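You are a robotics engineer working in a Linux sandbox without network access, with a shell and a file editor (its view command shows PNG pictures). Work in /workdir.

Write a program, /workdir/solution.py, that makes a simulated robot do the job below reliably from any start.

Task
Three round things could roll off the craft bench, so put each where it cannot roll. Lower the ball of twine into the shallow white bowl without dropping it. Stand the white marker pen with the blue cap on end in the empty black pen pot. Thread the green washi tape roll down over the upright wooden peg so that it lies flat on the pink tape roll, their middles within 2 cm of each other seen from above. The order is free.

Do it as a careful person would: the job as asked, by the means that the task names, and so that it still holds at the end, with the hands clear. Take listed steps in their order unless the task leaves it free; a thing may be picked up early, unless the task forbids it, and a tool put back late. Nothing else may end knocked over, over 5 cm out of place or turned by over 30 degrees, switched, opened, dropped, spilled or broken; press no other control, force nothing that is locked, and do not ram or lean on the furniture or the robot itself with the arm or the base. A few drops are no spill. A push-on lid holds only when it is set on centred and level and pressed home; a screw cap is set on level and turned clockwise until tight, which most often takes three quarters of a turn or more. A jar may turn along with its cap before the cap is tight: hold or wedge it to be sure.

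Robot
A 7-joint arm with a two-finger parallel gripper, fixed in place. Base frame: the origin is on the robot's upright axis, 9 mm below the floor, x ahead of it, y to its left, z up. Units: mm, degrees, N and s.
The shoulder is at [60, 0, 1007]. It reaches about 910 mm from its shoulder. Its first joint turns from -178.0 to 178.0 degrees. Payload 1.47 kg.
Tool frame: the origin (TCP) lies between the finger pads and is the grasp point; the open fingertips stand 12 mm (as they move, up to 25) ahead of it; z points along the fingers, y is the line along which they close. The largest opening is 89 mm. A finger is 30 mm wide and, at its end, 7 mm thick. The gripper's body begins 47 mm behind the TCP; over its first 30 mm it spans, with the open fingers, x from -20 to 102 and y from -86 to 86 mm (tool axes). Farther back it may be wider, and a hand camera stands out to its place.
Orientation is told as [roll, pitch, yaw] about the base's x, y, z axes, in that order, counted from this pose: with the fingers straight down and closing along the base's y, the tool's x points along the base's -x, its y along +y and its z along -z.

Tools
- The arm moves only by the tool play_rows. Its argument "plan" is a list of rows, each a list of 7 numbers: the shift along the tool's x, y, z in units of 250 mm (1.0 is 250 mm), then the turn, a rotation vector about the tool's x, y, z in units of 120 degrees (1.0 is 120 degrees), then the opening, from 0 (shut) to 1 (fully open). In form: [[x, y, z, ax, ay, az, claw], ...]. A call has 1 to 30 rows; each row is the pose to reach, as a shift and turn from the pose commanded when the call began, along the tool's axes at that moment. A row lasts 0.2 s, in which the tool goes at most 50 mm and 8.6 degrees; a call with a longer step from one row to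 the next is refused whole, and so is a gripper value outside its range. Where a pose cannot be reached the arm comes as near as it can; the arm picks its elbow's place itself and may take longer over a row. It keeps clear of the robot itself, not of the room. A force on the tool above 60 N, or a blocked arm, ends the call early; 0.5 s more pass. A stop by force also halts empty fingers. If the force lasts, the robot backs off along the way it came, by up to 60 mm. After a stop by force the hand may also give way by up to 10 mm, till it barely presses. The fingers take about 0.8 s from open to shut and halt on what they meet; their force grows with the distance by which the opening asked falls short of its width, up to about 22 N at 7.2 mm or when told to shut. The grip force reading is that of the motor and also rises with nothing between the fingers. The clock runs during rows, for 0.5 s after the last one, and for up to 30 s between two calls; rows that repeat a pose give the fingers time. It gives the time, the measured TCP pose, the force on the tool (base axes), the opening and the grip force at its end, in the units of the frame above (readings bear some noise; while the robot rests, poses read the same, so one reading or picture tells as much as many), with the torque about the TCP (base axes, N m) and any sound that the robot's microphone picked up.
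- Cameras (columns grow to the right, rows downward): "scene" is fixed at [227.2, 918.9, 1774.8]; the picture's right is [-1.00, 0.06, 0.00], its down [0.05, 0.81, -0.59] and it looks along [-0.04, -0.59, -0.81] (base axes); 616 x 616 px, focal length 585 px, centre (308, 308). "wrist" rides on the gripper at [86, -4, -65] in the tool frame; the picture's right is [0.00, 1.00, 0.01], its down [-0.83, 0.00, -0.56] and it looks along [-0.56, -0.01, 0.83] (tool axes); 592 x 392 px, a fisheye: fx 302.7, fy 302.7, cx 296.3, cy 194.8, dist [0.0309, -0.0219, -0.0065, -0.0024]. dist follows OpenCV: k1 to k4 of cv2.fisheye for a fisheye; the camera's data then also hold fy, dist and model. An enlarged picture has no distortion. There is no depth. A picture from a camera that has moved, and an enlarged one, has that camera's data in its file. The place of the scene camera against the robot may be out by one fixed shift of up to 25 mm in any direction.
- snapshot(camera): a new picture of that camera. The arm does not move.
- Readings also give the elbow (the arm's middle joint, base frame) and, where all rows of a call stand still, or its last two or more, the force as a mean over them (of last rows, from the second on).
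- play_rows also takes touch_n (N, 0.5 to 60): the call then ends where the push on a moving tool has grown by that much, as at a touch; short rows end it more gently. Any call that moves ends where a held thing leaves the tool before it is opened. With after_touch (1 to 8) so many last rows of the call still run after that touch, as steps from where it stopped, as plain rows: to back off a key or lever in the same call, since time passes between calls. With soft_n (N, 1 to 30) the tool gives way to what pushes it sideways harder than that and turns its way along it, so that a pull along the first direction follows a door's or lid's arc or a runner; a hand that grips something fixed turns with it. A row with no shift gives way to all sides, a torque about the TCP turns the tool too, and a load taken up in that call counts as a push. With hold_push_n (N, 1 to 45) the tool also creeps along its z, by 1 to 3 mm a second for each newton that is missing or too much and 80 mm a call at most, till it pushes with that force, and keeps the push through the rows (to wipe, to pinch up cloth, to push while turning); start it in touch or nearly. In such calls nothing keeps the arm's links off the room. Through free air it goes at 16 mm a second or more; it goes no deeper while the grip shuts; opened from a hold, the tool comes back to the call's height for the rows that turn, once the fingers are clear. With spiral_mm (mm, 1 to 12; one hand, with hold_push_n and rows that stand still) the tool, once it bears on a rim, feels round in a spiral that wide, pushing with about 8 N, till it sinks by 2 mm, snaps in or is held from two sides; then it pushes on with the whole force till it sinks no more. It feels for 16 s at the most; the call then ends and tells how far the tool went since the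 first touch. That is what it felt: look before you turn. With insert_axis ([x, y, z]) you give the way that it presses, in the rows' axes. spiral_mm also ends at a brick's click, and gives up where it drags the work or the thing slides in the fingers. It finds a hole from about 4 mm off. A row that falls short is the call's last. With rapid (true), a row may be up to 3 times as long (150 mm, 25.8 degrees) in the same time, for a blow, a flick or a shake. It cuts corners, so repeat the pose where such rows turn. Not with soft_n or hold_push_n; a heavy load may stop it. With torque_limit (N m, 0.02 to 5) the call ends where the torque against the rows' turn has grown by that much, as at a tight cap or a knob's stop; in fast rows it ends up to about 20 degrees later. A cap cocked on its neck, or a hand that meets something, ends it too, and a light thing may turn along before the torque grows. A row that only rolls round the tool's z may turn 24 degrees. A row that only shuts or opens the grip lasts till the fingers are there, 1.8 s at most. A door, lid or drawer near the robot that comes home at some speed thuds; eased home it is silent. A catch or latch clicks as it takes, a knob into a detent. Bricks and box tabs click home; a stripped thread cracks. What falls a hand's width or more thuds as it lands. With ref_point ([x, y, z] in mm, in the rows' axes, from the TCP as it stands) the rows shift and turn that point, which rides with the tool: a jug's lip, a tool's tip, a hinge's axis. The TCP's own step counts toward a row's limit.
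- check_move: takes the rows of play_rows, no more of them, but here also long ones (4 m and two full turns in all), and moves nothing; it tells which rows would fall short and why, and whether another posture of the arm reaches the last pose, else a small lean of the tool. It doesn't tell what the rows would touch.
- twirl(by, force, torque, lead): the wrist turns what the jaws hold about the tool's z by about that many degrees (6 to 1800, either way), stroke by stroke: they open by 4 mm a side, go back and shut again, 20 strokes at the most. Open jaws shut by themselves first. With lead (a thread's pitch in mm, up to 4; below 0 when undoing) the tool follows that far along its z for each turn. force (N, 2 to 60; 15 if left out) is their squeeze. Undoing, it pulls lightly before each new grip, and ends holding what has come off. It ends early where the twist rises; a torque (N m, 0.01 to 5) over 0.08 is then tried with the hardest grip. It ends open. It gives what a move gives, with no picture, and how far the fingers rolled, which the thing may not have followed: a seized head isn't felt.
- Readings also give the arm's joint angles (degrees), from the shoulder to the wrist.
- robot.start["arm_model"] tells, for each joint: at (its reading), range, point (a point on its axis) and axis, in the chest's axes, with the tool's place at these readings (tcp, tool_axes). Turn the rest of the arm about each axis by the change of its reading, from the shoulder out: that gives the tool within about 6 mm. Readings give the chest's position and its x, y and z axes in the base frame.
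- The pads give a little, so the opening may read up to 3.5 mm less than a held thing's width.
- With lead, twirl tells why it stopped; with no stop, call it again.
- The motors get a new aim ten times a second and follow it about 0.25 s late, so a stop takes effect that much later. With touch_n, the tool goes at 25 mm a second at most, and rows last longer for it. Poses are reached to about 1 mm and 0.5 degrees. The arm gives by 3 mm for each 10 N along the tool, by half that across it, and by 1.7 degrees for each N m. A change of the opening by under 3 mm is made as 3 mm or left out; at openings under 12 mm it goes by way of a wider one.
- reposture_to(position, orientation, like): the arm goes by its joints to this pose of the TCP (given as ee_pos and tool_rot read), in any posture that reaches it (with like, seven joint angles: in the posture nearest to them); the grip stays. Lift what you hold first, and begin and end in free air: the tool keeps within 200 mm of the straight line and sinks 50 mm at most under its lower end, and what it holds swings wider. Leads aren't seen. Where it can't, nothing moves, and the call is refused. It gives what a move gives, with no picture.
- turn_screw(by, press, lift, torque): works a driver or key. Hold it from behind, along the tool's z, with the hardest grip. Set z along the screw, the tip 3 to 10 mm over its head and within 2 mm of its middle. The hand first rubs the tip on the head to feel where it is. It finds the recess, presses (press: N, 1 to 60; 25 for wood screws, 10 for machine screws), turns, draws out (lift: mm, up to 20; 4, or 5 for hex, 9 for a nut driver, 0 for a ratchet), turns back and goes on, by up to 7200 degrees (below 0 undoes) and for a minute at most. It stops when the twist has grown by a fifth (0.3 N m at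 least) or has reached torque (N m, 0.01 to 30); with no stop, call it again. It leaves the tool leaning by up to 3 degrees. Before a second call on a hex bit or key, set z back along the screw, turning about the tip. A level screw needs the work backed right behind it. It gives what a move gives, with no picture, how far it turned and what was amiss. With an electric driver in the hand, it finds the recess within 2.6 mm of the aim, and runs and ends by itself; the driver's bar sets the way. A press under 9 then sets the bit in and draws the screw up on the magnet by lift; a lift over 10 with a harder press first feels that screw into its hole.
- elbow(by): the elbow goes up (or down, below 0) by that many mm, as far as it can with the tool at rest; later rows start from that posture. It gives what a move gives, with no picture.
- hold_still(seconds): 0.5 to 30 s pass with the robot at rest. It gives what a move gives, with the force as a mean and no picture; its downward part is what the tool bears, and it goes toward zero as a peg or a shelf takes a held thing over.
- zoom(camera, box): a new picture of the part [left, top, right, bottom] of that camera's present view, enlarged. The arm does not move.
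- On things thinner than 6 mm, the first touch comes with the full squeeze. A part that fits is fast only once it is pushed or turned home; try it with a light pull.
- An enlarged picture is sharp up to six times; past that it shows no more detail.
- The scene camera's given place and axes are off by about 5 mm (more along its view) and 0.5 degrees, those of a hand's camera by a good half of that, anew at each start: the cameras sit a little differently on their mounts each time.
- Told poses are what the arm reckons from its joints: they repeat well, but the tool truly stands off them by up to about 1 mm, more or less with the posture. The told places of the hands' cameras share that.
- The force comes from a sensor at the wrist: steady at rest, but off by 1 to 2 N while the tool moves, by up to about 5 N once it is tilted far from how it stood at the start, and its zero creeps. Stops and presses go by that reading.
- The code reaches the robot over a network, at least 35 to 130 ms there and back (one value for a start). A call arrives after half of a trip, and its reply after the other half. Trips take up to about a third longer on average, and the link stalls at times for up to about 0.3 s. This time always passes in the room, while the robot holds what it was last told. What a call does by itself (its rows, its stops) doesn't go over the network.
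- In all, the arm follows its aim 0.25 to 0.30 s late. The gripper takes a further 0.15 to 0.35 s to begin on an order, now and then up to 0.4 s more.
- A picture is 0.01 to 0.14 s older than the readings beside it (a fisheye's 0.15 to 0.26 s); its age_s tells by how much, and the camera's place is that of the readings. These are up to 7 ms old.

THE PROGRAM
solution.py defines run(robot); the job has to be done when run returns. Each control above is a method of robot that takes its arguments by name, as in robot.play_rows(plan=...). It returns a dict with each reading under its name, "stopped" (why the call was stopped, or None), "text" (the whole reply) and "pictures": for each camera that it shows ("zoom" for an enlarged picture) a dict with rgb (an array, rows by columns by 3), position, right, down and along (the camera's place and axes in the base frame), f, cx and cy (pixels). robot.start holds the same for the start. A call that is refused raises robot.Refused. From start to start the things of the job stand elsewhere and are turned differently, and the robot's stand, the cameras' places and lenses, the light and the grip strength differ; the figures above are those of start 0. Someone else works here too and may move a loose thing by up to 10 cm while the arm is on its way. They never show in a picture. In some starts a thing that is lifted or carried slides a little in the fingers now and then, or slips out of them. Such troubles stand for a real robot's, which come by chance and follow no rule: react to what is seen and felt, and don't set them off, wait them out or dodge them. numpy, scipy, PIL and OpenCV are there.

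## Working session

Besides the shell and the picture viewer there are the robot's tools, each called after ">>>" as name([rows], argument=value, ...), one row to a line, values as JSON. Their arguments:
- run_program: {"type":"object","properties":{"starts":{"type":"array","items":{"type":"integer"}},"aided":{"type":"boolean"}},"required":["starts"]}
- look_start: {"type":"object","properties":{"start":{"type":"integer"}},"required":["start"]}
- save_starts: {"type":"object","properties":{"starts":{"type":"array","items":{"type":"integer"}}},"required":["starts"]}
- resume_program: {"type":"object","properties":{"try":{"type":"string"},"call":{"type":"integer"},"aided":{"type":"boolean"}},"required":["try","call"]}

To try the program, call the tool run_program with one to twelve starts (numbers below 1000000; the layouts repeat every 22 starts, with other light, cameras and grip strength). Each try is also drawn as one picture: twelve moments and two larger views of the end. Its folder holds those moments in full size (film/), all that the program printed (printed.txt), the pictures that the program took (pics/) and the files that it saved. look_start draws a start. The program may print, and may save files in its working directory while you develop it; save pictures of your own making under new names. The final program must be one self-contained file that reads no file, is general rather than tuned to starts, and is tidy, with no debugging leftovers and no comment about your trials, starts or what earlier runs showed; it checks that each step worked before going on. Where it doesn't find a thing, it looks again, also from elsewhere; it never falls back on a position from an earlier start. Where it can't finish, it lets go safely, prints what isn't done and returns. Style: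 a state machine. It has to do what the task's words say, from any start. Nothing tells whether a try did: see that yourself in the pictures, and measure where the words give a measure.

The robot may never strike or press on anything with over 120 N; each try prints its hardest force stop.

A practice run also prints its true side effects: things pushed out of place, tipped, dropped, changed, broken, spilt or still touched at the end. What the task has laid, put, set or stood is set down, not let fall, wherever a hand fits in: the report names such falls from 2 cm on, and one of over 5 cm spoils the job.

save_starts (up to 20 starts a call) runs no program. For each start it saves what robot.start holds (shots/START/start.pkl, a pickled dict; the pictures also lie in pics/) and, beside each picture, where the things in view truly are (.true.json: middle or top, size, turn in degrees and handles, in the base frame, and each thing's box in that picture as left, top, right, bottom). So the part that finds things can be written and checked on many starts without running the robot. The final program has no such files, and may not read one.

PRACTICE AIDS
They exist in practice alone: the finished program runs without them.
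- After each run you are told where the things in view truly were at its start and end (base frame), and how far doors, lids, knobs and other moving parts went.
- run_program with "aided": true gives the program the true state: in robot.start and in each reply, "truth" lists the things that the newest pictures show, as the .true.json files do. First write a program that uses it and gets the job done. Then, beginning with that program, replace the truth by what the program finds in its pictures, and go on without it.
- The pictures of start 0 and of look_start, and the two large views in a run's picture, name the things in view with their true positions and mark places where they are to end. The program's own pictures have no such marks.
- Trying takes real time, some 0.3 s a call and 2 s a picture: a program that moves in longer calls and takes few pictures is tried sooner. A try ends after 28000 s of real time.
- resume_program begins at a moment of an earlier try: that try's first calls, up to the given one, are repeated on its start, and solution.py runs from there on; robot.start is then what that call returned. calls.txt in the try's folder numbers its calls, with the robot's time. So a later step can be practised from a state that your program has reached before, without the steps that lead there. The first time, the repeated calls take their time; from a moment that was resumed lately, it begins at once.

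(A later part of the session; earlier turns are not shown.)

```bash
cd /workdir && cat parts/p2.py
```

```text
# ---------------------------------------------------------------- pictures

def ramp(values, low, high):
    return np.clip((values - low) / (high - low), 0, 1).astype(np.float32)


def colour_layers(rgb):
    """How strongly each pixel shows each colour, with the bench top taken as white."""
    log = np.log(cv2.GaussianBlur(rgb.astype(np.float32), (0, 0), 0.9) + 8)
    light, red, yellow = log.mean(2), log[..., 0] - log[..., 1], log[..., 1] - log[..., 2]
    r, y, l = (cv2.blur(a, (5, 5))[::3, ::3].ravel() for a in (red, yellow, light))
    bins = np.linspace(-0.25, 0.25, 51)
    counts = np.histogram2d(r, y, (bins, bins), weights=np.exp(4 * (l - l.max())))[0]
    i, j = np.unravel_index(ndimage.gaussian_filter(counts, 1.2).argmax(), counts.shape)
    white = np.argsort(np.hypot(r - bins[i] - 0.005, y - bins[j] - 0.005))[:len(r) // 8]
    red, yellow = red - np.median(r[white]), yellow - np.median(y[white])
    light = light - np.median(l[white])
    vivid = np.hypot(red, yellow)
    layers = {
        "free": np.ones_like(light),
        "light": light,
        "white": ramp(light, -0.5, -0.3) * ramp(-vivid, -0.08, -0.04),
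        "black": ramp(-light, 0.35, 1.05) * ramp(-vivid, -0.35, -0.18),
        "green": ramp(np.minimum(-red, yellow), 0.04, 0.2),
        "blue": ramp(np.minimum(-yellow, 0.25 - 2 * red), 0.08, 0.32),
        "pink": ramp(np.minimum(red - yellow, 1.5 * red), 0.08, 0.3) * ramp(-red, -0.8, -0.6),
        "tan": ramp(np.minimum(yellow, 2.5 * red + 0.03), 0.05, 0.19),
        "china": np.clip(6 * (red + yellow), -0.8, 0.8) * ramp(-vivid, -0.2, -0.1) + 2 * light,
    }
    layers["painted"] = np.max([layers["green"], layers["blue"], ramp(red - yellow, 0.2, 0.4)], 0)
    return layers


def camera_pose(picture):
    return Pose(np.array(picture["position"], float),
                np.column_stack([picture["right"], picture["down"], picture["along"]]))


class View:
    """An undistorted picture with its camera's place; `free` marks what the hand doesn't cover."""

    def __init__(self, picture, tool=None):
        self.rgb = np.asarray(picture["rgb"])
        self.camera = camera_pose(picture)
        self.tool = tool
        self.f = float(picture["f"])
        self.middle = np.array([picture["cx"], picture["cy"]], float) - 0.5
        self.layers = colour_layers(self.rgb)

    def depth(self, points):
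        return np.maximum((points - self.camera.point) @ self.camera.axes[:, 2], 5.0)

    def project(self, points):
        across = (points - self.camera.point) @ self.camera.axes[:, :2]
        return self.middle + self.f * across / self.depth(points)[..., None]

    def rays(self, pixels):
        across = (pixels - self.middle) / self.f
        return unit(across @ self.camera.axes[:, :2].T + self.camera.axes[:, 2])

    def on_level(self, pixels, level):
        rays = self.rays(pixels)
        return self.camera.point + rays * (level - self.camera.point[2]) / rays[:, 2:]

    def sample(self, layer, pixels):
        count = pixels.size // 2
        grid = np.resize(pixels.astype(np.float32), (count // 512 + 1, 512, 2))
        border = cv2.BORDER_CONSTANT if layer == "free" else cv2.BORDER_REPLICATE
        values = cv2.remap(self.layers[layer], grid, None, cv2.INTER_LINEAR, borderMode=border)
        return values.ravel()[:count].reshape(pixels.shape[:-1])

    def share(self, layer, points):
        """How much of a colour those of the points show that aren't hidden."""
        pixels = self.project(points)
        free = self.sample("free", pixels)
        return float(np.sum(self.sample(layer, pixels) * free) / max(free.sum(), 1))

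    def cover(self, points):
        """Mark the outline of a convex body as hidden."""
        hull = cv2.convexHull(np.round(self.project(points)).astype(np.int32))
        cv2.fillConvexPoly(self.layers["free"], hull, 0.0)


def shared_details(first, second):
    """The pixels at which two views show the same details."""
    sift = cv2.SIFT_create(contrastThreshold=0.02)
    (keys_a, codes_a), (keys_b, codes_b) = (
        sift.detectAndCompute(cv2.cvtColor(v.rgb, cv2.COLOR_RGB2GRAY), v.layers["free"].astype(np.uint8))
        for v in (first, second))
    matches = cv2.BFMatcher(crossCheck=True).match(codes_a, codes_b) if keys_a and keys_b else []
    return (np.reshape([keys_a[m.queryIdx].pt for m in matches], (-1, 2)) - 0.25,
            np.reshape([keys_b[m.trainIdx].pt for m in matches], (-1, 2)) - 0.25)


def detail_heights(first, second, pixels_a, pixels_b):
    """The height at which each pair of rays meets, or nan where the two pass each other by."""
    a, b = first.rays(pixels_a), second.rays(pixels_b)
    base, normal = second.camera.point - first.camera.point, np.cross(a, b)
    drop = -a[:, 2] * np.sum(np.cross(base, b) * normal, 1) / np.maximum(np.sum(normal ** 2, 1), 1e-9)
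    meet = (np.abs(unit(normal) @ base) < 7) & (drop > 250) & (drop < 750)
    return np.where(meet, first.camera.point[2] - drop, np.nan)


# ---------------------------------------------------------------- things

@dataclass(frozen=True, eq=False)
class Outline:
    """A convex piece whose border shows as an edge in one colour layer."""
    shape: np.ndarray
    layer: str
    sign: int = 1               # -1 where the colour lies outside the border
    cut_at: float = np.inf      # the height at which the piece runs on with no edge


@dataclass(frozen=True, eq=False)
class Kind:
    """A round thing's look. Its shapes are in units of its radius and its length."""
    name: str
    radius: float               # a usual size, from which the search spreads
    length: float
    outlines: tuple
    rings: tuple = ()           # circles by which it is spotted: (radius, height, colour layer)
    stretch: float = 0.01       # how freely the length varies against the radius


TWINE = Kind("ball of twine", 36.5, 70.0,
             (Outline(revolve((0.62, 0), (0.82, 0.07), (0.94, 0.22), (1, 0.5), (0.94, 0.78),
                              (0.82, 0.93), (0.62, 1)), "tan"),),
             ((1, 0.5, "tan"),))
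BOWL = Kind("white bowl", 49.5, 35.0, (Outline(revolve((1, 0.95)), "china"),), ((1, 0.95, "china"),))
PEN = Kind("marker pen", 9.0, 135.0,
           (Outline(revolve((1, 0.66), (0.95, 0.975), (0.65, 1)), "blue", cut_at=0.66),
            Outline(revolve((0.92, 0), (0.92, 0.055)), "blue", cut_at=0.055)))
POT = Kind("pen pot", 40.0, 98.0,
           (Outline(revolve((0.97, 0), (1, 0.95), (1, 0.99)), "black"),),
           ((1, 1, "black"), (0.97, 0.03, "black")), 0.02)
ROLL = Kind("green tape roll", 22.0, 15.0,
            (Outline(revolve((1, 0), (1, 1)), "green"), Outline(revolve((0.72, 1)), "green", -1)),
            ((1, 0.7, "green"),))
PINK = Kind("pink tape roll", 22.0, 15.0, (Outline(revolve((1, 0), (1, 1)), "pink"),), ((1, 0.7, "pink"),))
PEG = Kind("wooden peg", 9.0, 120.0,
           (Outline(revolve((1, 0.45), (1, 0.93), (0.5, 1)), "tan", cut_at=0.45),), stretch=0.15)
PAD = np.array([(side * (11.7 + (4 - inset) * cos(a)), y, z)
                for y, inset in ((44.5, 0.4), (46.5, 0), (50.7, 0)) for side in (-1, 1)
                for a in (0, 30, 60, 90) for z in (8 + (4 - inset) * sin(a), -13)])
OPEN_FINGERS = Kind("fingers", 1.0, 1.0,
                    tuple(Outline(PAD * [1, side, 1], "light", -1, -13) for side in (-1, 1)))


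@dataclass(frozen=True, eq=False)
class Solid:
    """A thing in space: its own z runs from its foot along its length."""
    kind: Kind
    foot: np.ndarray
    axes: np.ndarray
    radius: float
    length: float
    score: float = 0.0

    @property
    def axis(self):
        return self.axes[:, 2]

    @property
    def centre(self):
        return self.foot + self.axis * self.length / 2

    @property
    def top(self):
        return self.foot + self.axis * self.length

    @property
    def lying(self):
        return abs(self.axis[2]) < 0.7

    @property
    def extent(self):
        return max(self.radius, self.length / 2)

    def place(self, shape):
        return self.foot + (shape * [self.radius, self.radius, self.length]) @ self.axes.T

    def moved(self, pose):
        return replace(self, foot=pose.place(self.foot), axes=pose.axes @ self.axes)

    def turned_to(self, axes):
        return replace(self, foot=self.centre - axes[:, 2] * self.length / 2, axes=axes)

    def surface(self):
        rings = [(1, h) for h in np.linspace(0, 1, 2 + int(self.length / 10))]
        return self.place(revolve(*rings, (0.5, 0), (0.5, 1), count=8 + int(self.radius / 2)))

    def changed(self, by):
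        """Shifted (3), turned about its centre (2), scaled (1) and stretched (1), in its own axes."""
        axes = self.axes @ turn([by[3], by[4], 0])
        foot = self.centre + self.axes @ by[:3] - axes[:, 2] * self.length / 2
        return replace(self, foot=foot, axes=axes, radius=self.radius * np.exp(by[5]),
                       length=self.length * np.exp(by[5] + by[6]))


def outline_edges(view, solid, outline, reach):
    """Points along one outline, their normals, the way to the nearest edge and its strength."""
    shape, layer, sign = outline.shape, outline.layer, outline.sign
    pixels = view.project(solid.place(shape))
    hull = cv2.convexHull(pixels.astype(np.float32), returnPoints=False).ravel()
    hull = np.append(hull, hull[0])
    run = np.append(0, np.cumsum(np.linalg.norm(np.diff(pixels[hull], axis=0), axis=1)))
    count = int(np.clip(run[-1] / 3, 12, 160))
    stops = (np.arange(count) + 0.5) * run[-1] / count
    points = np.column_stack([np.interp(stops, run, shape[hull, k]) for k in range(3)])
    side = np.clip(np.searchsorted(run, stops), 1, len(hull) - 1)
    normals = unit(pixels[hull[side]] - pixels[hull[side - 1]])[:, ::-1] * [1, -1]
    spots = view.project(solid.place(points))
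    normals *= np.sign(np.sum(normals * (spots - spots.mean(0))))
    size = float(np.median(view.depth(solid.place(points)))) / view.f
    step = max(0.5, 0.15 / size, reach / size / 24)
    span = max(reach / size, 2.5)
    offsets = np.arange(-np.ceil(span / step) - 4, np.ceil(span / step) + 5) * step
    lines = spots[:, None] + normals[:, None] * offsets[:, None]
    slope = -sign * 5 * ndimage.gaussian_filter1d(view.sample(layer, lines), 2, axis=1, order=1)
    free = ndimage.minimum_filter1d(view.sample("free", lines), 9, axis=1) > 0.9
    slope *= free
    best = np.argmax(slope[:, 1:-1] * np.exp(-(offsets[1:-1] / span) ** 2), 1) + 1
    before, peak, after = (slope[np.arange(count), best + k] for k in (-1, 0, 1))
    refine = np.clip((after - before) / np.maximum(2 * (2 * peak - before - after), 1e-6), -1, 1)
    edged = np.abs(points[:, 2] - outline.cut_at) > 1e-6
    seen = edged & free[:, len(offsets) // 2]
    way = (offsets[best] + refine * step) * size
    return points[seen], normals[seen] * size, way[seen], ramp(peak, 0.08, 0.25)[seen], size, edged.sum()


def fit(solid, views, slack, reaches=(10, 6, 4, 2.5, 1.5, 1.5)):
    """Move a solid onto its edges in the views. `slack` tells how far each of its values may go.

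    The score of the result is the share of its outline that lies on edges."""
    slack = np.asarray(slack, float)
    state, score = np.zeros(7), 0.0
    for reach in reaches:
        now = solid.changed(state * slack)
        nudged = [solid.changed((state + 0.01 * e) * slack) for e in np.eye(7)]
        normal, pull, hits, total = np.eye(7), -state, 0.0, 0.0
        for view, outline in product(views, solid.kind.outlines):
            points, normals, way, strength, size, count = outline_edges(view, now, outline, reach)
            total += max(len(points), 0.4 * count)
            if len(points) == 0:
                continue
            spots = view.project(now.place(points))
            slopes = np.column_stack([np.sum((view.project(n.place(points)) - spots) * normals, 1) / 0.01
                                      for n in nudged])
            weights = strength / (1 + (way / max(0.5 * reach, size)) ** 2) ** 2 / (1 + size) ** 2
            normal += slopes.T @ (slopes * weights[:, None])
            pull = pull + slopes.T @ (way * weights)
            hits += np.sum(strength * (np.abs(way) < 0.5 + size + 0.02 * solid.radius))
        state = np.clip(state + np.linalg.solve(normal, pull), -4, 4)
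        score = hits / max(total, 1)
    return replace(solid.changed(state * slack), score=float(score))


GRID = 2.0
GOOD_FIT = 0.55


def grid_points(middle, half, z):
    """A level grid of points around a place."""
    steps = np.arange(-half, half + 1, GRID)
    x, y = np.meshgrid(middle[0] + steps, middle[1] + steps)
    return np.dstack([x, y, np.full_like(x, z)])


def in_reach(points):
    out = np.linalg.norm((points - SHOULDER)[..., :2], axis=-1)
    return (out > REACH[0]) & (out < REACH[1])


def ring_response(view, layer, grid, radius):
    """For each point of the grid, how well the colour ends on a circle around it."""
    pixels = view.project(grid)
    top = cv2.GaussianBlur(view.sample(layer, pixels), (0, 0), 1.0)
    free = cv2.erode(view.sample("free", pixels), np.ones((3, 3)))
    down, right = np.gradient(top)
    scale = free / (np.hypot(down, right) + 0.03)
    steps = np.arange(-int(radius / GRID) - 2, int(radius / GRID) + 3) * GRID
    x, y = np.meshgrid(steps, steps)
    ring = np.exp(-((np.hypot(x, y) - radius) / GRID) ** 2)
    ring /= -ring.sum() * radius
    return cv2.filter2D(right * scale, -1, ring * x) + cv2.filter2D(down * scale, -1, ring * y)


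def ring_guesses(kind, view, level, middle, half):
    """Likely places of a thing that stands on the level."""
    scales = np.linspace(0.84, 1.16, 2 + int(kind.radius / 8))
    grid = grid_points(middle, half, level)
    maps = np.array([np.mean([ring_response(view, layer, grid + UP * h * kind.length * s, r * kind.radius * s)
                              for r, h, layer in kind.rings], 0) for s in scales])
    best = maps.max(0) * in_reach(grid)
    peaks = np.argwhere((best == ndimage.maximum_filter(best, 21)) & (best > 0.22))
    for i, j in sorted(peaks, key=lambda p: -best[tuple(p)])[:3]:
        s = scales[maps[:, i, j].argmax()]
        yield Solid(kind, grid[i, j], np.eye(3), kind.radius * s, kind.length * s, float(best[i, j]))


def pen_guesses(view, level, middle, half):
    """Likely places of the lying marker: a blue cap with a small blue end in line with it."""
    grid = grid_points(middle, half, level + PEN.radius)
    pixels = view.project(grid)
    labels, count = ndimage.label(view.sample("blue", pixels) * view.sample("free", pixels) * in_reach(grid) > 0.4)
    blobs = [grid[labels == k] for k in range(1, count + 1)]
    for cap, end in product(blobs, blobs):
        if 400 < len(cap) * GRID ** 2 < 1800 and 25 < len(end) * GRID ** 2 < 450:
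            line = cap.mean(0) - end.mean(0)
            length = np.linalg.norm(line) / 0.8
            long_way = np.linalg.eigh(np.cov(cap.T))[1][:, 2]
            if 100 < length < 170 and abs(long_way @ unit(line)) > cos(20):
                yield Solid(PEN, end.mean(0) - 0.03 * line, frame(azimuth_of(line), 90),
                            length * PEN.radius / PEN.length, length, 1.0)


def showing(views, solid):
    """The views that show most of the solid."""
    points = np.vstack([solid.place(outline.shape) for outline in solid.kind.outlines])
    return [v for v in views if v.sample("free", v.project(points)).mean() > 0.7]


def settle(solid, views, rise=1.0):
    """Fit a thing that rests on a level, on its end or on its side."""
    slack = (rise, 8, 8, 10, 0) if solid.lying else (8, 8, rise, 0, 0)
    return fit(solid, showing(views, solid), (*slack, 0.06, solid.kind.stretch))


def find_again(solid, views):
    """Fit a resting thing whose size and height are known."""
    return fit(solid, views, (0.3, 6, 6, 5, 0, 0, 0) if solid.lying else (6, 6, 0.3, 0, 0, 0, 0))


def best_of(solids):
    """The best fitting solid of a likely size, or None if none fits."""
    good = [s for s in solids if s.score > GOOD_FIT and 0.76 < s.radius / s.kind.radius < 1.3]
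    return max(good, key=lambda s: s.score, default=None)


def candidates(kind, views, level, middle=None, half=420):
    """Fits at all places that look like the thing, around `middle` or under each camera."""
    guesses = []
    for view in views:
        area = (view.camera.point if middle is None else middle, half)
        guesses += pen_guesses(view, level, *area) if kind is PEN else ring_guesses(kind, view, level, *area)
    distinct = []
    for guess in sorted(guesses, key=lambda g: -g.score):
        if all(apart(guess.centre, other.centre) > 6 for other in distinct):
            distinct.append(guess)
    tipped = [guess.turned_to(frame(azimuth, 90))
              for guess in distinct[:3] for azimuth in (0, 45, 90, 135) if kind is TWINE]
    fits = [(settle(guess, views), guess.score) for guess in distinct[:10] + tipped]
    return [replace(found, score=min(found.score, 2 * likeness)) for found, likeness in fits]


def peg_through(pink, views, level):
    """The peg that stands in the pink roll's hole."""
    foot = at_height(pink.centre, level)
    return best_of(settle(Solid(PEG, foot, np.eye(3), PEG.radius, length), views)
                   for length in np.linspace(0.8, 1.2, 5) * PEG.length)


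def clutter_points(views, level, known):
    """Points that fill the other coloured things on the bench, carved out of the views."""
    floor = grid_points(SHOULDER, REACH[1], level)[::3, ::3]
    floor = floor[in_reach(floor)]
    heights, tops = np.arange(10, 130, 10), np.zeros(len(floor))
    for height in heights:
        seen, painted = np.zeros((2, len(floor)))
        for view in views:
            pixels = view.project(floor + UP * height)
            free = view.sample("free", pixels) > 0.5
            seen += free
            painted += free & (view.sample("painted", pixels) > 0.3)
        tops[(seen >= 2) & (painted == seen)] = height
    points = np.vstack([floor[tops >= height] + UP * height for height in heights])
    own = cKDTree(np.vstack([solid.surface()[:, :2] for solid in known] + [SHOULDER[:2]]))
    return points[own.query(points[:, :2])[0] > 14]


# ---------------------------------------------------------------- calibration

def remount(views, mount):
    for view in views:
        view.camera = view.tool.then(mount)


def mount_by_fingers(views, mount):
    """Shift the camera's mount so that the open fingers show where they are known to be."""
    view = copy(views[0])
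    view.layers = colour_layers(np.max([v.rgb for v in views], 0))
    view.camera = mount
    fingers = fit(Solid(OPEN_FINGERS, np.zeros(3), np.eye(3), 1, 1), [view], (5, 5, 5, 0, 0, 0, 0),
                  (12, 8, 6, 4, 3, 2, 1.5, 1, 1))
    return mount.shifted(-fingers.foot) if fingers.score > GOOD_FIT else mount


def calibrate(views, mount):
    """The hand camera's true mount and the bench's height, from a row of overlapping views."""
    mount = mount_by_fingers(views, mount)
    remount(views, mount)
    pairs = [(a, b, *shared_details(a, b)) for a, b in zip(views, views[1:])]
    heights = [detail_heights(*pair) for pair in pairs]
    every = np.concatenate(heights)
    support = (np.abs(every[:, None] - every) < 4).sum(1)
    if support.max(initial=0) < 25:
        return mount, None
    level = every[support.argmax()]
    flat = [(a, b, p[np.abs(h - level) < 8], q[np.abs(h - level) < 8])
            for (a, b, p, q), h in zip(pairs, heights)]

    def turned(values):
        return Pose(np.zeros(3), turn(values[:3])).then(mount)

    def gaps(values):
        remount(views, turned(values))
        return np.concatenate([3 * values[:3]] + [(a.on_level(p, values[3]) - b.on_level(q, values[3])).ravel()
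                                                  for a, b, p, q in flat])

    values = least_squares(gaps, [0, 0, 0, level], loss="cauchy", f_scale=0.7).x
    mount = mount_by_fingers(views, turned(values))
    remount(views, mount)
    return mount, float(values[3])
```

```bash
cd /workdir && cat parts/p3.py
```

```text
# ---------------------------------------------------------------- arm, camera and surroundings

class Hitch(Exception):
    """A step didn't go as planned."""


def tool_pose(reading):
    turned = Rotation.from_euler("xyz", reading["tool_rot"], degrees=True).as_matrix()
    return Pose(np.array(reading["ee_pos"], float), turned @ TOOL_DOWN)


class Chain:
    """The arm's joints, for working out postures before they are asked for."""
    EASY_RANGE = np.array([(-165, 165), (-45, 105), (-165, 165), (47, 164), (-145, 145), (-50, 150), (-165, 165)])
    STRETCHED = 42.0        # the elbow's angle from which the arm has no reach to spare

    def __init__(self, start):
        model = start["arm_model"]
        chest = Pose(np.array(start["chest position"]), np.array(start["chest axes"]).T)
        self.at = np.array(model["at"])
        self.axes = np.array(model["axis"]) @ chest.axes.T
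        self.points = chest.place(np.array(model["point"]))
        self.tool = chest.then(Pose(np.array(model["tcp"]), np.array(model["tool_axes"]).T))

    def links(self, angles):
        """How the link behind each joint has moved from where the model tells it."""
        links = [Pose(np.zeros(3), np.eye(3))]
        for point, turned in zip(self.points, turn(self.axes * (angles - self.at)[:, None])):
            links.append(links[-1].then(Pose(point - turned @ point, turned)))
        return links[1:]

    def pose(self, angles):
        return self.links(angles)[-1].then(self.tool)

    def solve(self, goal, angles):
        """Angles near the given ones that reach a pose with the third joint unchanged, or None."""
        angles = np.array(angles, float)
        for _ in range(30):
            links = self.links(angles)
            tool = links[-1].then(self.tool)
            miss = np.append((goal.point - tool.point) / 300,
                             Rotation.from_matrix(goal.axes @ tool.axes.T).as_rotvec())
            if np.abs(miss).max() < 5e-4:
                return angles if angles[3] > self.STRETCHED else None
            axes = np.array([link.axes @ axis for link, axis in zip(links, self.axes)])
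            points = np.array([link.place(point) for link, point in zip(links, self.points)])
            slopes = np.vstack([np.cross(axes, tool.point - points).T / 300, axes.T]) * (np.arange(7) != 2)
            step = slopes.T @ np.linalg.solve(slopes @ slopes.T + 3e-4 * np.eye(6), miss)
            angles += np.degrees(step) / max(1.0, np.abs(step).max() / 0.4)
        return None

    def is_easy(self, angles):
        """Whether a posture has room in all joints and keeps the wrist off the robot's column."""
        return (angles is not None and apart(self.links(angles)[4].place(self.points[4]), SHOULDER) > 170
                and np.all((angles > self.EASY_RANGE[:, 0]) & (angles < self.EASY_RANGE[:, 1])))

    def posture(self, route):
        """Angles with the elbow up for the first pose, from which the whole route is easy, or None."""
        first, choices = route[0], []
        twist = wrap(azimuth_of(first.ahead) - bearing(first.point))
        for roll, bend in ((0, 50), (0, -40), (80, 50), (-80, 50)):
            run = [self.solve(first, [bearing(first.point), 10, 0, 110, roll, bend, -twist - roll])]
            if run[0] is None:
                continue
            run[0] = wrap(run[0])
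            for pose in steps_along(route, 70):
                run.append(self.solve(pose, run[-1]) if self.is_easy(run[-1]) else None)
            if self.is_easy(run[-1]):
                choices.append((max(abs(angles[4]) + abs(angles[6]) / 2 for angles in run), run[0]))
        return min(choices, key=lambda choice: choice[0])[1] if choices else None


class Arm:
    """Moves the tool and keeps the newest reading; `aim` is the pose that was last commanded."""

    def __init__(self, robot):
        self.robot = robot
        self.chain = Chain(robot.start)
        self.reading = robot.start
        self.aim = self.pose
        self.asked_opening = FULL_OPENING

    @property
    def pose(self):
        return tool_pose(self.reading)

    @property
    def angles(self):
        return np.array(self.reading["joint angles"], float)

    @property
    def opening(self):
        return float(np.clip(self.reading["opening"], 0, FULL_OPENING))

    def call(self, control, **arguments):
        try:
            return getattr(self.robot, control)(**arguments)
        except self.robot.Refused as refusal:
            raise Hitch(f"{control} was refused: {refusal}") from refusal

    def command(self, aim, control, **arguments):
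        self.reading = self.call(control, **arguments)
        self.aim = self.pose if self.reading["stopped"] else aim

    def check_arrival(self):
        if self.reading["stopped"] or not self.pose.is_near(self.aim, 8, 5):
            self.aim = self.pose
            raise Hitch(f"the arm didn't get there ({self.reading['stopped'] or 'it fell short'})")

    def rows(self, poses):
        return [[*(shift / 250).tolist(), *(twist / 120).tolist(), self.asked_opening / FULL_OPENING]
                for shift, twist in map(self.aim.way_to, poses)]

    def follow(self, poses, **options):
        for first in range(0, len(poses), 30):
            piece = poses[first:first + 30]
            self.command(piece[-1], "play_rows", plan=self.rows(piece), **options)
            if self.reading["stopped"]:
                break

    def check_reach(self, *route):
        if "fall short" in self.call("check_move", plan=self.rows(steps_along([self.aim, *route], 40)))["text"]:
            raise Hitch("the way down is out of reach")

    def move(self, goal, stride=25.0):
        """Go in a straight line through free air."""
        self.follow(steps_along([self.aim, goal], stride) + [goal] * 2)
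        self.check_arrival()

    def lower(self, z, stride, force):
        """Go straight down to a height; tell whether a touch ended the way."""
        goal = self.aim.raised(z - self.aim.point[2])
        self.follow(steps_along([self.aim, goal], stride) + [goal], touch_n=force)
        if not self.reading["stopped"]:
            self.check_arrival()
        return bool(self.reading["stopped"])

    def swing(self, angles, splits=2):
        """Go by the joints through free air; where the robot finds no way at once, go half-way first."""
        pose = self.chain.pose(angles)
        turned = Rotation.from_matrix(pose.axes @ TOOL_DOWN).as_euler("xyz", degrees=True)
        try:
            self.command(pose, "reposture_to", position=pose.point.tolist(), orientation=turned.tolist(),
                         like=angles.tolist())
        except Hitch:
            if not splits:
                raise
            self.swing((self.angles + angles) / 2, splits - 1)
            self.swing(angles, splits - 1)
        self.check_arrival()

    def rest(self, seconds=0.5):
        self.reading = self.call("hold_still", seconds=seconds)

    def grip(self, opening):
        self.asked_opening = float(np.clip(opening, 0, FULL_OPENING))
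        row = [0.0] * 6 + [self.asked_opening / FULL_OPENING]
        self.reading = self.call("play_rows", plan=[row] * 4)


class Eye:
    """The hand camera."""

    def __init__(self, arm):
        self.arm = arm
        self.lens = arm.robot.start["pictures"]["wrist"]
        self.told_mount = arm.pose.inverse().then(camera_pose(self.lens))
        self.mount = self.told_mount
        self.size = np.array(np.shape(self.lens["rgb"])[1::-1])

    def aim_from(self, azimuth, out, z, lean=0.0):
        """The tool pose that has the camera at a place about the shoulder, with free sight down and outward."""
        along = self.mount.axes[:, 2]
        place = SHOULDER + heading(azimuth) * out + UP * z
        return aim_with(self.mount.point, place, frame(azimuth, azimuth_of((along[2], -along[0])) - 10 + lean))

    def enlarge(self, box, load):
        """An enlarged view, taken again for as long as the arm hasn't come to rest."""
        for _ in range(4):
            picture = self.arm.call("zoom", camera="wrist", box=[int(v) for v in box])["pictures"]["zoom"]
            tool = camera_pose(picture).then(self.told_mount.inverse())
            if tool.is_near(self.arm.pose, 0.6, 0.3):
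                break
            self.arm.rest()
        view = View(picture, tool)
        remount([view], self.mount)
        for part in jaw_parts(self.arm.opening) + [PALM] + ([load.solid.surface()] if load else []):
            view.cover(view.tool.place(part))
        return view

    def wide(self, load=None):
        return self.enlarge(np.tile(self.size, 2) * [0.16, 0, 0.84, 0.84], load)

    def close(self, point, radius, load=None):
        """A view of the ball of space about a point."""
        ball = point + radius * revolve(*[(cos(a), sin(a)) for a in range(-75, 76, 25)], count=16)
        rays = unit(self.arm.pose.then(self.mount).inverse().place(ball))
        angle = np.minimum(np.arccos(rays[:, 2]), 1.2)
        bent = angle * np.polyval([*self.lens["dist"][::-1], 1], angle ** 2)
        pixels = unit(rays[:, :2]) * bent[:, None] * self.lens["f"] + [self.lens["cx"], self.lens["cy"]]
        low = np.clip(pixels.min(0), self.size * [0.1, 0], self.size * [0.7, 0.8])
        return self.enlarge([*low, *np.clip(pixels.max(0), low + 60, self.size * [0.9, 1])], load)


class Surroundings:
    """The bench and the points on it that convex parts, which ride with the tool, have to keep clear of."""
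    RISES = (0, 40, 90, 150)
    ARCHES = (0, 4, 11, 19, 28)
    SAFE_GAP = 24.0

    def __init__(self, level, points, parts):
        self.level, self.points, self.body = level, points, np.vstack(parts)
        hulls = [np.unique(ConvexHull(part).equations.round(4), axis=0) for part in parts]
        self.planes, self.firsts = np.vstack(hulls), np.cumsum([0] + [len(hull) for hull in hulls[:-1]])

    def gap(self, poses):
        """The least gap to the points at these poses of the tool."""
        gap = 100.0
        for pose in poses:
            local = pose.inverse().place(self.points)
            local = local[np.all((local > self.body.min(0) - 40) & (local < self.body.max(0) + 40), 1)]
            if len(local):
                outside = self.planes[:, :3] @ local.T + self.planes[:, 3:]
                gap = min(gap, np.maximum.reduceat(outside, self.firsts).min())
        return gap

    def swing_gap(self, chain, start, end):
        """The least gap on a joint move; one that sags or bulges far counts as tight."""
        count = 2 + int(np.max(np.abs(end - start) / [2.5, 2.5, 4, 3, 6, 6, 8]))
        poses = [chain.pose(angles) for angles in np.linspace(start, end, count)]
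        path = np.array([pose.point for pose in poses])
        sag = min(path[0, 2], path[-1, 2]) - path[:, 2].min()
        bulge = np.linalg.norm(path - np.linspace(path[0], path[-1], count), axis=1).max()
        headroom = min(pose.place(self.body)[:, 2].min() for pose in poses) - self.level
        return min(self.gap(poses), headroom, self.SAFE_GAP + 35 - sag, self.SAFE_GAP + 170 - bulge)

    def route(self, chain, start, goal):
        """The lowest clear way between two postures: a straight rise, joint moves and a straight descent."""
        leaving, arriving = ({rise: chain.solve(chain.pose(end).raised(rise), end) if rise else end
                              for rise in self.RISES} for end in (start, goal))
        ways = []
        for up, arch, down in sorted(product(self.RISES, self.ARCHES, self.RISES), key=lambda w: sum(w) + 10 * w[1]):
            a, b = leaving[up], arriving[down]
            if a is not None and b is not None:
                stops = [(a + b) / 2 - arch * (np.arange(7) == 1), b] if arch else [b]
                ways.append((min(self.swing_gap(chain, *leg) for leg in zip([a, *stops], stops)), up, stops, down))
                if ways[-1][0] >= self.SAFE_GAP:
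                    break
        gap, *way = max(ways, key=lambda entry: entry[0])
        if gap < 5:
            raise Hitch("there is no clear way")
        return way
```

```bash
cd /workdir && head -c 29000 parts/p4.py
```

```text
# ---------------------------------------------------------------- the three tasks

@dataclass(frozen=True)
class Grasp:
    """A way to take a thing. `twist` turns the hand away from the arm's plane."""
    twist: float
    tilt: float
    cost: float
    final: bool = True      # false where it only serves to move the thing to a freer spot


@dataclass(eq=False)
class Load:
    """A thing in the fingers."""
    taken_at: Pose
    taken_as: Solid         # in tool axes, with its own y along the fingers' line
    solid: Solid            # the same, as last seen
    up: np.ndarray          # what is to point up in the holder, in the solid's own axes
    offers_left: int = 3    # how often it may still be brought to its holder in this grip

    def setting_aim(self, seat, twist):
        """The tool pose that stands it upright on the seat."""
        up = self.solid.axes @ self.up
        bottom = self.solid.centre - up * self.solid.length / 2
        return aim_with(bottom, seat, frame(bearing(seat) + twist, azimuth_of((-up[2], up[0]))))


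class Task:
    """Moving one thing to its holder; the subclasses say how it is held and where it is to rest."""
    kind = holder = None
    spare = 24.0                    # how much wider than the thing the fingers open to take it
    hover = 45.0                    # how far over the grasp the hand has its last free look
    stand_off = (100, 0, 10)        # from how far back, aside and up the holder is seen past the load
    slide = (6, 1, 6, 0, 0, 0, 0)   # how the load may shift in the fingers
    least_gap = 0.0                 # between the hand and the holder, with the thing on its seat
    leeway = 11.0                   # how far from its expected height the seat may be felt

    def width(self, thing):
        return 2 * thing.radius

    def upward(self, thing, aim):
        return UP

    def load(self, thing, aim):
        held = thing.moved(aim.inverse())
        x = unit(np.cross([0.001, 1, 0], held.axis))
        held = held.turned_to(np.column_stack([x, np.cross(held.axis, x), held.axis]))
        return Load(aim, held, held, self.upward(thing, aim) @ aim.axes @ held.axes)


class TwineTask(Task):
    """The fingers reach just past the ball's middle, so that they stay over the bowl's rim."""
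    kind, holder = TWINE, BOWL
    spare = 30.0
    hover = 70.0
    stand_off = (85, 0, 40)
    slide = (5, 5, 5, 0, 0, 0, 0)
    least_gap = -np.inf

    def width(self, thing):
        return 1.9 * thing.radius

    def grasps(self, thing):
        square = wrap(azimuth_of(thing.axis) - bearing(thing.centre) + np.arange(0, 360, 90))
        return [Grasp(twist, tilt, abs(twist) / 60 + cost)
                for twist in (square if thing.lying else range(-100, 101, 20))
                for tilt, cost in ((3, 0), (16, 1), (32, 2.5))]

    def grasp_aim(self, thing, grasp, level):
        touch = np.array([-grasp.tilt / 4, 0, fingertip(self.width(thing)) - 7])
        return aim_with(touch, thing.centre - UP * 1.5, frame(bearing(thing.centre) + grasp.twist, grasp.tilt))

    def seat(self, things):
        return things[BOWL].foot + UP * 6

    def holder_shows(self, view, things, load):
        """Whether the holder shows under the load."""
        view.cover(load.solid.moved(view.tool).place(TWINE.outlines[0].shape * [1.1, 1.1, 1]))
        seen = find_again(things[BOWL], [view])
        return seen.score > 0.35 and apart(seen.centre, things[BOWL].centre) < 7

    def result(self, views, things):
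        """The thing as it rests in its holder, or None if it doesn't."""
        ball = replace(things[TWINE], foot=self.seat(things), axes=np.eye(3))
        core = ball.place(revolve((0.25, 0.8), (0.45, 0.7), (0.7, 0.5)))
        if min(view.share("tan", core) for view in views) < 0.75:
            return None
        for view in views:
            view.cover(ball.place(TWINE.outlines[0].shape))
        return ball if find_again(things[BOWL], views).score > 0.35 else None


class PenTask(Task):
    """The pen is taken by one end, with the camera over that end, and swung upright; cap up if it can be."""
    kind, holder = PEN, POT
    spare = 26.0
    stand_off = (65, 80, 10)
    slide = (6, 1, 6, 1, 10, 0, 0)

    def grasps(self, thing):
        along = azimuth_of(thing.axis) - bearing(thing.centre)
        return [Grasp(wrap(along + end), tilt, abs(wrap(along + end)) / 150 + end / 90 + cost)
                for end in (0, 180) for tilt, cost in ((-24, 0), (-15, 1.2), (-6, 3.5))]

    def grasp_aim(self, thing, grasp, level):
        azimuth = bearing(thing.centre) + grasp.twist
        azimuth += wrap(2 * (azimuth_of(thing.axis) - azimuth)) / 2
        corner = np.array([FINGER_HALF_WIDTH, 0, fingertip(self.width(thing))])
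        place = thing.centre + heading(azimuth) * (thing.length / 2 - 10)
        return aim_with(corner, at_height(place, level + 1), frame(azimuth, grasp.tilt))

    def upward(self, thing, aim):
        return thing.axis * np.sign(thing.axis @ aim.ahead)

    def seat(self, things):
        return things[POT].foot + UP * 5

    def holder_shows(self, view, things, load):
        view.cover(load.solid.moved(view.tool).surface())
        floor = revolve(*[(radius, 0.04) for radius in np.arange(0.1, 0.85, 0.1)])
        return view.share("black", things[POT].place(floor)) > 0.5

    def result(self, views, things):
        pot, pen = find_again(things[POT], views), things[PEN]
        space = np.vstack([grid_points(pot.top, pot.radius + 30, z).reshape(-1, 3)
                           for z in np.arange(pot.top[2] + 6, pot.top[2] + 60, 3)])
        blue = space[np.all([view.sample("blue", view.project(space)) > 0.5 for view in views], 0)]
        if len(blue) < 15 or pot.score < GOOD_FIT:
            return None
        line = blue[blue[:, 2] >= np.median(blue[:, 2])].mean(0) - self.seat(things)
        lean = azimuth_of((line[2], np.hypot(*line[:2])))
        return replace(pen, foot=self.seat(things), axes=frame(azimuth_of(line), 180 - lean))


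class RollTask(Task):
    """The roll is held by the pads' corners, so that the peg passes in front of the leaning hand."""
    kind, holder = ROLL, PEG
    leeway = 8.0

    def grasps(self, thing):
        return [Grasp(twist, tilt, abs(twist) / 60 + cost, final) for twist in range(-135, 136, 15)
                for tilt, cost, final in ((46, 0, True), (28, 6, False), (12, 6, False))]

    def grasp_aim(self, thing, grasp, level):
        azimuth = bearing(thing.centre) + grasp.twist
        corner = np.array([-FINGER_HALF_WIDTH, 0, fingertip(self.width(thing))])
        place = thing.centre - heading(azimuth) * (46 - grasp.tilt) / 3
        return aim_with(corner, at_height(place, level + 1), frame(azimuth, grasp.tilt))

    def seat(self, things):
        return at_height(things[PEG].top, things[PINK].top[2])

    def holder_shows(self, view, things, load):
        return (view.share("tan", things[PEG].place(revolve((0.2, 1), (0.5, 1)))) > 0.4
                and view.share("pink", things[PINK].place(revolve((0.8, 1), (0.9, 1)))) > 0.1)

    def result(self, views, things):
        roll = fit(replace(things[ROLL], foot=self.seat(things), axes=np.eye(3)), views, (6, 6, 6, 6, 6, 0, 0))
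        flat = roll.axis[2] > cos(10) and abs(roll.foot[2] - things[PINK].top[2]) < 6
        return roll if flat and roll.score > 0.45 and apart(roll.centre, things[PINK].centre) < 17 else None


# ---------------------------------------------------------------- the state machine

class State(Enum):
    SURVEY = auto()
    CHOOSE = auto()
    FIND = auto()
    APPROACH = auto()
    TAKE = auto()
    CARRY = auto()
    SET_DOWN = auto()
    SET_ASIDE = auto()
    CHECK = auto()
    REVIEW = auto()
    RECOVER = auto()
    FINISH = auto()
    DONE = auto()


SURVEYS = 3
TRIES_PER_TASK = 8
RECOVERIES = 6
LOADED_SWING = 32.0     # the most that a joint turns in one move while the hand carries something
PEG_FOOT = Kind("peg's foot", 38.0, 11.5, ())


class Job:
    """Each state has a method of its name, which returns the next state."""

    def __init__(self, robot):
        self.arm = Arm(robot)
        self.eye = Eye(self.arm)
        self.survey_height = self.arm.pose.point[2] + 90
        self.bench_bearings = [bearing(self.arm.pose.point)]
        self.surveys = 0
        self.level = None
        self.things = {}
        self.clutter = np.zeros((0, 3))
        self.bench_spots = []
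        self.tasks = [TwineTask(), RollTask(), PenTask()]
        self.tries = Counter()
        self.used = Counter()       # how often each way of turning the hand has been tried
        self.done, self.reviewed = set(), set()
        self.task = self.grasp = self.load = self.twist = None

    def run(self):
        state, failed_recoveries = State.SURVEY, 0
        while state is not State.DONE:
            try:
                state = getattr(self, state.name.lower())()
            except (Hitch, ValueError, IndexError) as hitch:
                print(f"{state.name}: {hitch}")
                failed_recoveries += state in (State.RECOVER, State.SET_ASIDE)
                state = State.RECOVER if failed_recoveries < RECOVERIES else State.FINISH

    # ------------------------------------------------------------ moving

    def surroundings(self, opening, load=None, but=()):
        """What the hand, with a load, has to keep clear of, but for the named kinds."""
        solids = [solid for kind, solid in self.things.items() if kind not in but]
        if PEG in self.things:
            solids.append(Solid(PEG_FOOT, self.things[PEG].foot, np.eye(3), PEG_FOOT.radius, PEG_FOOT.length))
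        points = np.vstack([self.clutter] + [solid.surface() for solid in solids])
        return Surroundings(self.level, points, self.hand(opening) + ([load.solid.surface()] if load else []))

    def hand(self, opening):
        return jaw_parts(min(opening, FULL_OPENING)) + wrist_parts(self.eye.mount)

    def travel(self, goal, *onward):
        """Go to a pose, in a posture that also suits the poses that are to follow."""
        arm = self.arm
        posture = arm.chain.posture([goal, *onward])
        if posture is None:
            raise Hitch("the place is out of reach")
        up, stops, down = 0, [posture], 0
        if self.level is not None:
            up, stops, down = self.surroundings(arm.opening, self.load).route(arm.chain, arm.angles, posture)
        if up:
            arm.move(arm.aim.raised(up))
        for stop in stops:
            pieces = 1 + int(np.abs(stop - arm.angles).max() / LOADED_SWING) if self.load else 1
            for angles in np.linspace(arm.angles, stop, pieces + 1)[1:]:
                arm.swing(angles)
        if down:
            arm.move(goal)
        else:
            arm.rest()

    # ------------------------------------------------------------ looking

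    def sweep(self, first, out):
        """Views in a row along the bench, to both sides for as long as its top lies within reach."""
        views = {}
        for step in (-24, 24):
            for azimuth in first + step * np.arange(6):
                if azimuth not in views:
                    self.travel(self.eye.aim_from(azimuth, out, self.survey_height))
                    views[azimuth] = self.eye.wide()
                elif len(views) > 1:
                    self.travel(self.eye.aim_from(first - step, out, self.survey_height))
                ahead = np.array([SHOULDER + heading(azimuth + step + a) * far + UP * (self.survey_height - 460)
                                  for a in (-3, 0, 3) for far in range(560, 801, 20)])
                if abs(azimuth + step) > 135 or views[azimuth].share("white", ahead) < 0.15:
                    break
        self.bench_bearings = sorted(views)
        return [views[azimuth] for azimuth in self.bench_bearings]

    def note(self, seen):
        """Keep a thing's newest place; the pink roll goes along with its peg."""
        if seen.kind is PEG:
            self.things[PINK] = self.things[PINK].moved(Pose(seen.foot - self.things[PEG].foot, np.eye(3)))
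        self.things[seen.kind] = seen

    def locate(self, kind, views, **area):
        """Find a thing in the views and keep its place."""
        if kind is PEG:
            pink = best_of(candidates(PINK, views, self.level + PEG_FOOT.length, **area))
            found = pink and peg_through(pink, views, self.level)
            if found:
                self.things[PINK] = pink
        else:
            found = best_of(candidates(kind, views, self.level, **area))
        if found:
            self.things[kind] = found
        return found

    def views_over(self, point, radius, height):
        """Two views of a place, from either side above it."""
        height = max(height, 400) if self.load else height
        out = float(np.clip(apart(point, SHOULDER), 460, 730))
        lean = azimuth_of((height, apart(point, SHOULDER) - out))
        side = np.degrees(90 / out) * (1 if bearing(self.arm.pose.point) > bearing(point) else -1)
        views = []
        for azimuth in (bearing(point) + side, bearing(point) - side):
            self.travel(self.eye.aim_from(azimuth, out, self.level + height, lean))
            views.append(self.eye.close(point, radius, self.load))
        return views

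    def search(self, kind, out, order):
        """Look for a thing along the whole bench."""
        views = []
        for azimuth in self.bench_bearings[::order]:
            self.travel(self.eye.aim_from(azimuth + 6 * order, out, self.survey_height))
            views.append(self.eye.wide(self.load))
        return self.locate(kind, views)

    def inspect(self, kind):
        """Measure a thing from close by; where it is gone, look around it and then everywhere."""
        def measure(radius=115, height=300):
            middle = self.things[kind].centre
            return self.locate(kind, self.views_over(middle, radius, height), middle=middle, half=radius + 40)

        if kind in self.things and (measure() or measure(260, 420) and measure()):
            return True
        return any(self.search(kind, out, order) and measure() for out, order in ((480, 1), (620, -1)))

    def in_place(self, task):
        """Look whether the task's thing rests in its holder, from a second height if need be."""
        for height in (330, 380):
            result = task.result(self.views_over(self.things[task.holder].centre, 115, height), self.things)
            if result:
                self.things[task.kind] = result
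                return True
        return False

    def look_again(self, kind):
        """See from where the hand is that a thing still stands where it did."""
        thing = self.things[kind]
        seen = find_again(thing, [self.eye.close(thing.centre, thing.extent + 28, self.load)])
        if seen.score > 0.45:
            self.note(seen)
        return seen.score > 0.45

    def holding(self):
        width = self.task.width(self.load.solid)
        return abs(self.arm.opening - width) < 4 + 0.15 * width

    def look_at_load(self):
        """See how the load sits in the fingers now."""
        if not self.holding():
            raise Hitch(f"the {self.task.kind.name} isn't in the fingers")
        load = self.load
        view = self.eye.close(self.arm.pose.place(load.solid.centre), load.solid.extent + 20)
        unmoved = fit(load.taken_as.moved(view.tool), [view], (1.5, 1.5, 1.5, 0, 0, 0, 0), (3, 2, 1.5, 1.5))
        slid = fit(load.solid.moved(view.tool), [view], self.task.slide, (14, 10, 6, 4, 2.5, 1.5, 1.5))
        seen = slid if slid.score > unmoved.score + 0.15 else unmoved
        if seen.score < 0.35:
            load.offers_left = 0
            raise Hitch(f"the {self.task.kind.name} doesn't show where it was gripped")
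        load.solid = seen.moved(view.tool.inverse())
        return view

    # ------------------------------------------------------------ planning

    @staticmethod
    def crowding(gap):
        return max(0.0, 25 - gap) / 10 + max(0.0, 8 - gap)

    def plan_setting(self, load):
        """The hand's best twist at the holder and its aims: to look from, over the seat and on it."""
        task, width = self.task, self.task.width(load.solid)
        seat, top = task.seat(self.things), self.things[task.holder].top
        beside = self.surroundings(width + 12, but=(task.kind, task.holder, PINK))
        above = self.surroundings(width, load, but=(task.kind, task.holder))

        def cost(twist):
            down = load.setting_aim(seat, twist)
            gap = beside.gap([down.raised(rise) for rise in range(0, 121, 30)])
            return abs(twist) / 60 + self.crowding(gap) + self.used[task.holder, twist] if gap > 1 else np.inf

        costs = {twist: cost(twist) for twist in range(-135, 136, 15)}
        for twist, side in product(sorted((t for t in costs if costs[t] < np.inf), key=costs.get), (1, -1)):
            down = load.setting_aim(seat, twist)
            over = down.raised(top[2] - seat[2] + 15)
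            back = over.swung(task.stand_off @ np.array([-down.ahead, side * down.axes[:, 1], UP]))
            sight = unit(back.place(self.eye.mount.point) - top)
            backs = (back.shifted(sight * extra) for extra in range(0, 161, 20))
            back = next((b for b in backs if above.gap(steps_along([over, b], 25)) > 15), None)
            if back and self.arm.chain.posture([back, over, down]) is not None:
                return twist, [back, over, down]
        return None

    def clear_grasps(self, thing):
        """The grasps that have room and are in reach, best first, with their costs."""
        task, ranked = self.task, []
        around = self.surroundings(task.width(thing) + task.spare, but=(task.kind,))
        for grasp in task.grasps(thing):
            aim = task.grasp_aim(thing, grasp, self.level)
            gap = around.gap(aim.raised(rise) for rise in (0, 25, 50, 90))
            if gap > 1:
                repeats = self.used[task.kind, round(grasp.twist / 15)]
                ranked.append((grasp.cost + self.crowding(gap) + repeats, grasp, aim))
        for cost, grasp, aim in sorted(ranked, key=lambda entry: entry[0]):
            if self.arm.chain.posture([aim.raised(task.hover), aim]) is not None:
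                yield cost, grasp, aim

    def plan_grasp(self):
        """The best grasp with which the arm also reaches the holder."""
        thing = self.things[self.task.kind]
        for _, grasp, aim in self.clear_grasps(thing):
            if not grasp.final or self.plan_setting(self.task.load(thing, aim)):
                return grasp
        self.tasks.append(self.tasks.pop(self.tasks.index(self.task)))
        raise Hitch(f"there is no clear way to take the {thing.kind.name}")

    def plan_free_spot(self):
        """The nearest aim that lays the load on the bench where it can be taken again with ease."""
        load, task = self.load, self.task
        around = self.surroundings(self.arm.opening + 12, load)
        origin = load.taken_at.place(load.solid.centre)
        spots = [origin] + [a + (b - a) * t for a, b in product(self.bench_spots, repeat=2) for t in (0.2, 0.4)]
        for spot in sorted(spots, key=lambda spot: apart(spot, origin)):
            aim = load.taken_at.swung(at_height(spot - origin, 0))
            if (around.gap(aim.raised(rise) for rise in (0, 40, 80)) > 15
                    and self.arm.chain.posture([aim.raised(50), aim]) is not None
                    and any(cost < 4 for cost, _, _ in self.clear_grasps(load.taken_as.moved(aim)))):
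                return aim
        return load.taken_at

    # ------------------------------------------------------------ states

    def survey(self):
        """Look along the bench, set the camera right by what it shows, and find everything."""
        self.surveys += 1
        self.arm.grip(FULL_OPENING)
        first = self.bench_bearings[len(self.bench_bearings) // 2] + 8 * (self.surveys - 1)
        views = self.sweep(first, 490 + 30 * self.surveys)
        mount, level = calibrate(views, self.eye.told_mount)
        if level is None:
            raise Hitch("the bench top wasn't found")
        self.eye.mount, self.level, self.things = mount, level, {}
        for task in self.tasks:
            self.locate(task.kind, views)
            self.locate(task.holder, views)
        self.clutter = clutter_points(views, level, self.things.values())
        self.bench_spots = [solid.centre for solid in self.things.values()]
        sharp = sum(solid.score > 0.75 for solid in self.things.values())
        return State.SURVEY if sharp < 5 and self.surveys < SURVEYS else State.CHOOSE

    def choose(self):
        waiting = [t for t in self.tasks if t not in self.done and self.tries[t] < TRIES_PER_TASK]
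        if not waiting:
            return State.REVIEW if self.done - self.reviewed else State.FINISH
        self.task = min(waiting, key=lambda task: self.tries[task] // 4)
        self.tries[self.task] += 1
        self.reviewed.clear()
        return State.FIND

    def find(self):
        task = self.task
        found = [self.inspect(kind) for kind in (task.holder, task.kind)]
        thing, holder = self.things.get(task.kind), self.things.get(task.holder)
        if all(found) and apart(thing.centre, holder.centre) > 25:
            return State.APPROACH
        if thing and holder:
            return State.CHECK
        raise Hitch(f"the {(task.holder if thing else task.kind).name} wasn't found")

    def approach(self):
        task, arm = self.task, self.arm
        self.grasp = self.plan_grasp()
        aim = task.grasp_aim(self.things[task.kind], self.grasp, self.level)
        arm.grip(task.width(self.things[task.kind]) + task.spare)
        self.travel(aim.raised(task.hover), aim)
        if not self.look_again(task.kind):
            raise Hitch(f"the {task.kind.name} is no longer where it was")
        return State.TAKE

    def take(self):
        task, arm = self.task, self.arm
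        self.used[task.kind, round(self.grasp.twist / 15)] += 1
        aim = task.grasp_aim(self.things[task.kind], self.grasp, self.level)
        arm.check_reach(aim)
        arm.move(aim.raised(task.hover))
        if arm.lower(aim.point[2] + 6, 4, 4):
            raise Hitch("the fingers met something on their way down")
        if not self.look_again(task.kind):
            raise Hitch(f"the {task.kind.name} isn't between the fingers")
        if arm.lower(aim.point[2], 1.5, 4):
            arm.move(arm.aim.raised(2))
        arm.grip(0)
        self.load = task.load(self.things.pop(task.kind), arm.pose)
        if not self.holding():
            self.let_go(task.hover)
            raise Hitch(f"the fingers didn't close on the {task.kind.name}")
        arm.move(arm.aim.raised(32), stride=10)
        self.look_at_load()
        return State.CARRY if self.grasp.final else State.SET_ASIDE

    def carry(self):
        task = self.task
        self.load.offers_left -= 1
        plan = self.plan_setting(self.load)
        if not plan:
            raise Hitch(f"there is no clear way to the {task.holder.name}")
        self.twist, aims = plan
        self.used[task.holder, self.twist] += 1
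        self.travel(*aims)
        self.look_at_load()
        if not self.look_again(task.holder):
            self.inspect(task.holder)
            raise Hitch(f"the {task.holder.name} didn't show where it was")
        return State.SET_DOWN

    def set_down(self):
        task, arm, load = self.task, self.arm, self.load
        seat, holder = task.seat(self.things), self.things[task.holder]
        rise = holder.top[2] - seat[2] + 15
        for _ in range(4):
            down = load.setting_aim(seat, self.twist)
            if Surroundings(self.level, holder.surface(), self.hand(arm.opening)).gap([down]) < task.least_gap:
                load.offers_left = 0
                raise Hitch(f"in this grip the hand would meet the {holder.kind.name}")
            over = down.raised(rise)
            arm.check_reach(over, down)
            arm.move(over, stride=20)
            view = self.look_at_load()
            if np.linalg.norm(load.setting_aim(seat, self.twist).point - down.point) < 1.5:
                break
        if not task.holder_shows(view, self.things, load):
            raise Hitch(f"the {holder.kind.name} doesn't show under the {task.kind.name}")
        early = arm.lower(down.point[2] + task.leeway, 3, 3.5)
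        seated = not early and arm.lower(down.point[2] - task.leeway, 1, 2.5)
        if not seated and self.holding():
            arm.move(over)
            raise Hitch(f"the {task.kind.name} met {'something too soon' if early else 'nothing to rest on'}")
        self.let_go(rise + 10)
        return State.CHECK

    def set_aside(self):
        """Lay the load on a free spot, to take it anew from there."""
        aim = self.plan_free_spot()
        lowest = aim.place(self.load.solid.surface())[:, 2].min()
        self.travel(aim.raised(35 + max(0.0, self.level - lowest)), aim)
        self.arm.lower(aim.point[2] - 3, 2, 6)
        self.let_go(60)
        return State.CHOOSE

    def let_go(self, rise):
        """Open the fingers a little and draw them out upward."""
        self.things[self.task.kind] = self.load.solid.moved(self.arm.pose)
        self.load = None
        self.arm.grip(self.arm.opening + 11)
        self.arm.move(self.arm.aim.raised(rise), stride=12)

    def check(self):
        if not self.in_place(self.task):
            raise Hitch(f"the {self.task.kind.name} isn't in its place")
        self.done.add(self.task)
        self.reviewed.add(self.task)
        return State.CHOOSE

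    def review(self):
        """See that what was done earlier still holds."""
        task = next(t for t in reversed(self.tasks) if t in self.done - self.reviewed)
        self.reviewed.add(task)
        if not self.in_place(task):
            self.done.remove(task)
        return State.CHOOSE

    def recover(self):
        """Go on with the load if the fingers still have it; else get the hand up and free."""
        arm, load = self.arm, self.load
        arm.grip(arm.asked_opening)
        if self.level is None:
            return State.SURVEY if self.surveys < SURVEYS else State.FINISH
        if load and arm.opening > 5:
            return State.CARRY if load.offers_left > 0 and self.grasp.final and self.holding() else State.SET_ASIDE
        if load:
            below = Pose(at_height(arm.pose.point, load.taken_at.point[2]), load.taken_at.axes)
            self.things[self.task.kind] = load.taken_as.moved(below)
            self.load = None
        arm.move(arm.aim.raised(max(0.0, self.level + 100 - arm.aim.point[2])))
        return State.CHOOSE

    def finish(self):
        try:
            if self.load:
                self.arm.lower(self.load.taken_at.point[2] - 3, 3, 5)
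                self.let_go(60)
        except Hitch as hitch:
            print(f"FINISH: {hitch}")
        for task in self.tasks:
            print(f"{task.kind.name}: {'in its place' if task in self.done else 'NOT DONE'}")
        return State.DONE


def run(robot):
    Job(robot).run()
```

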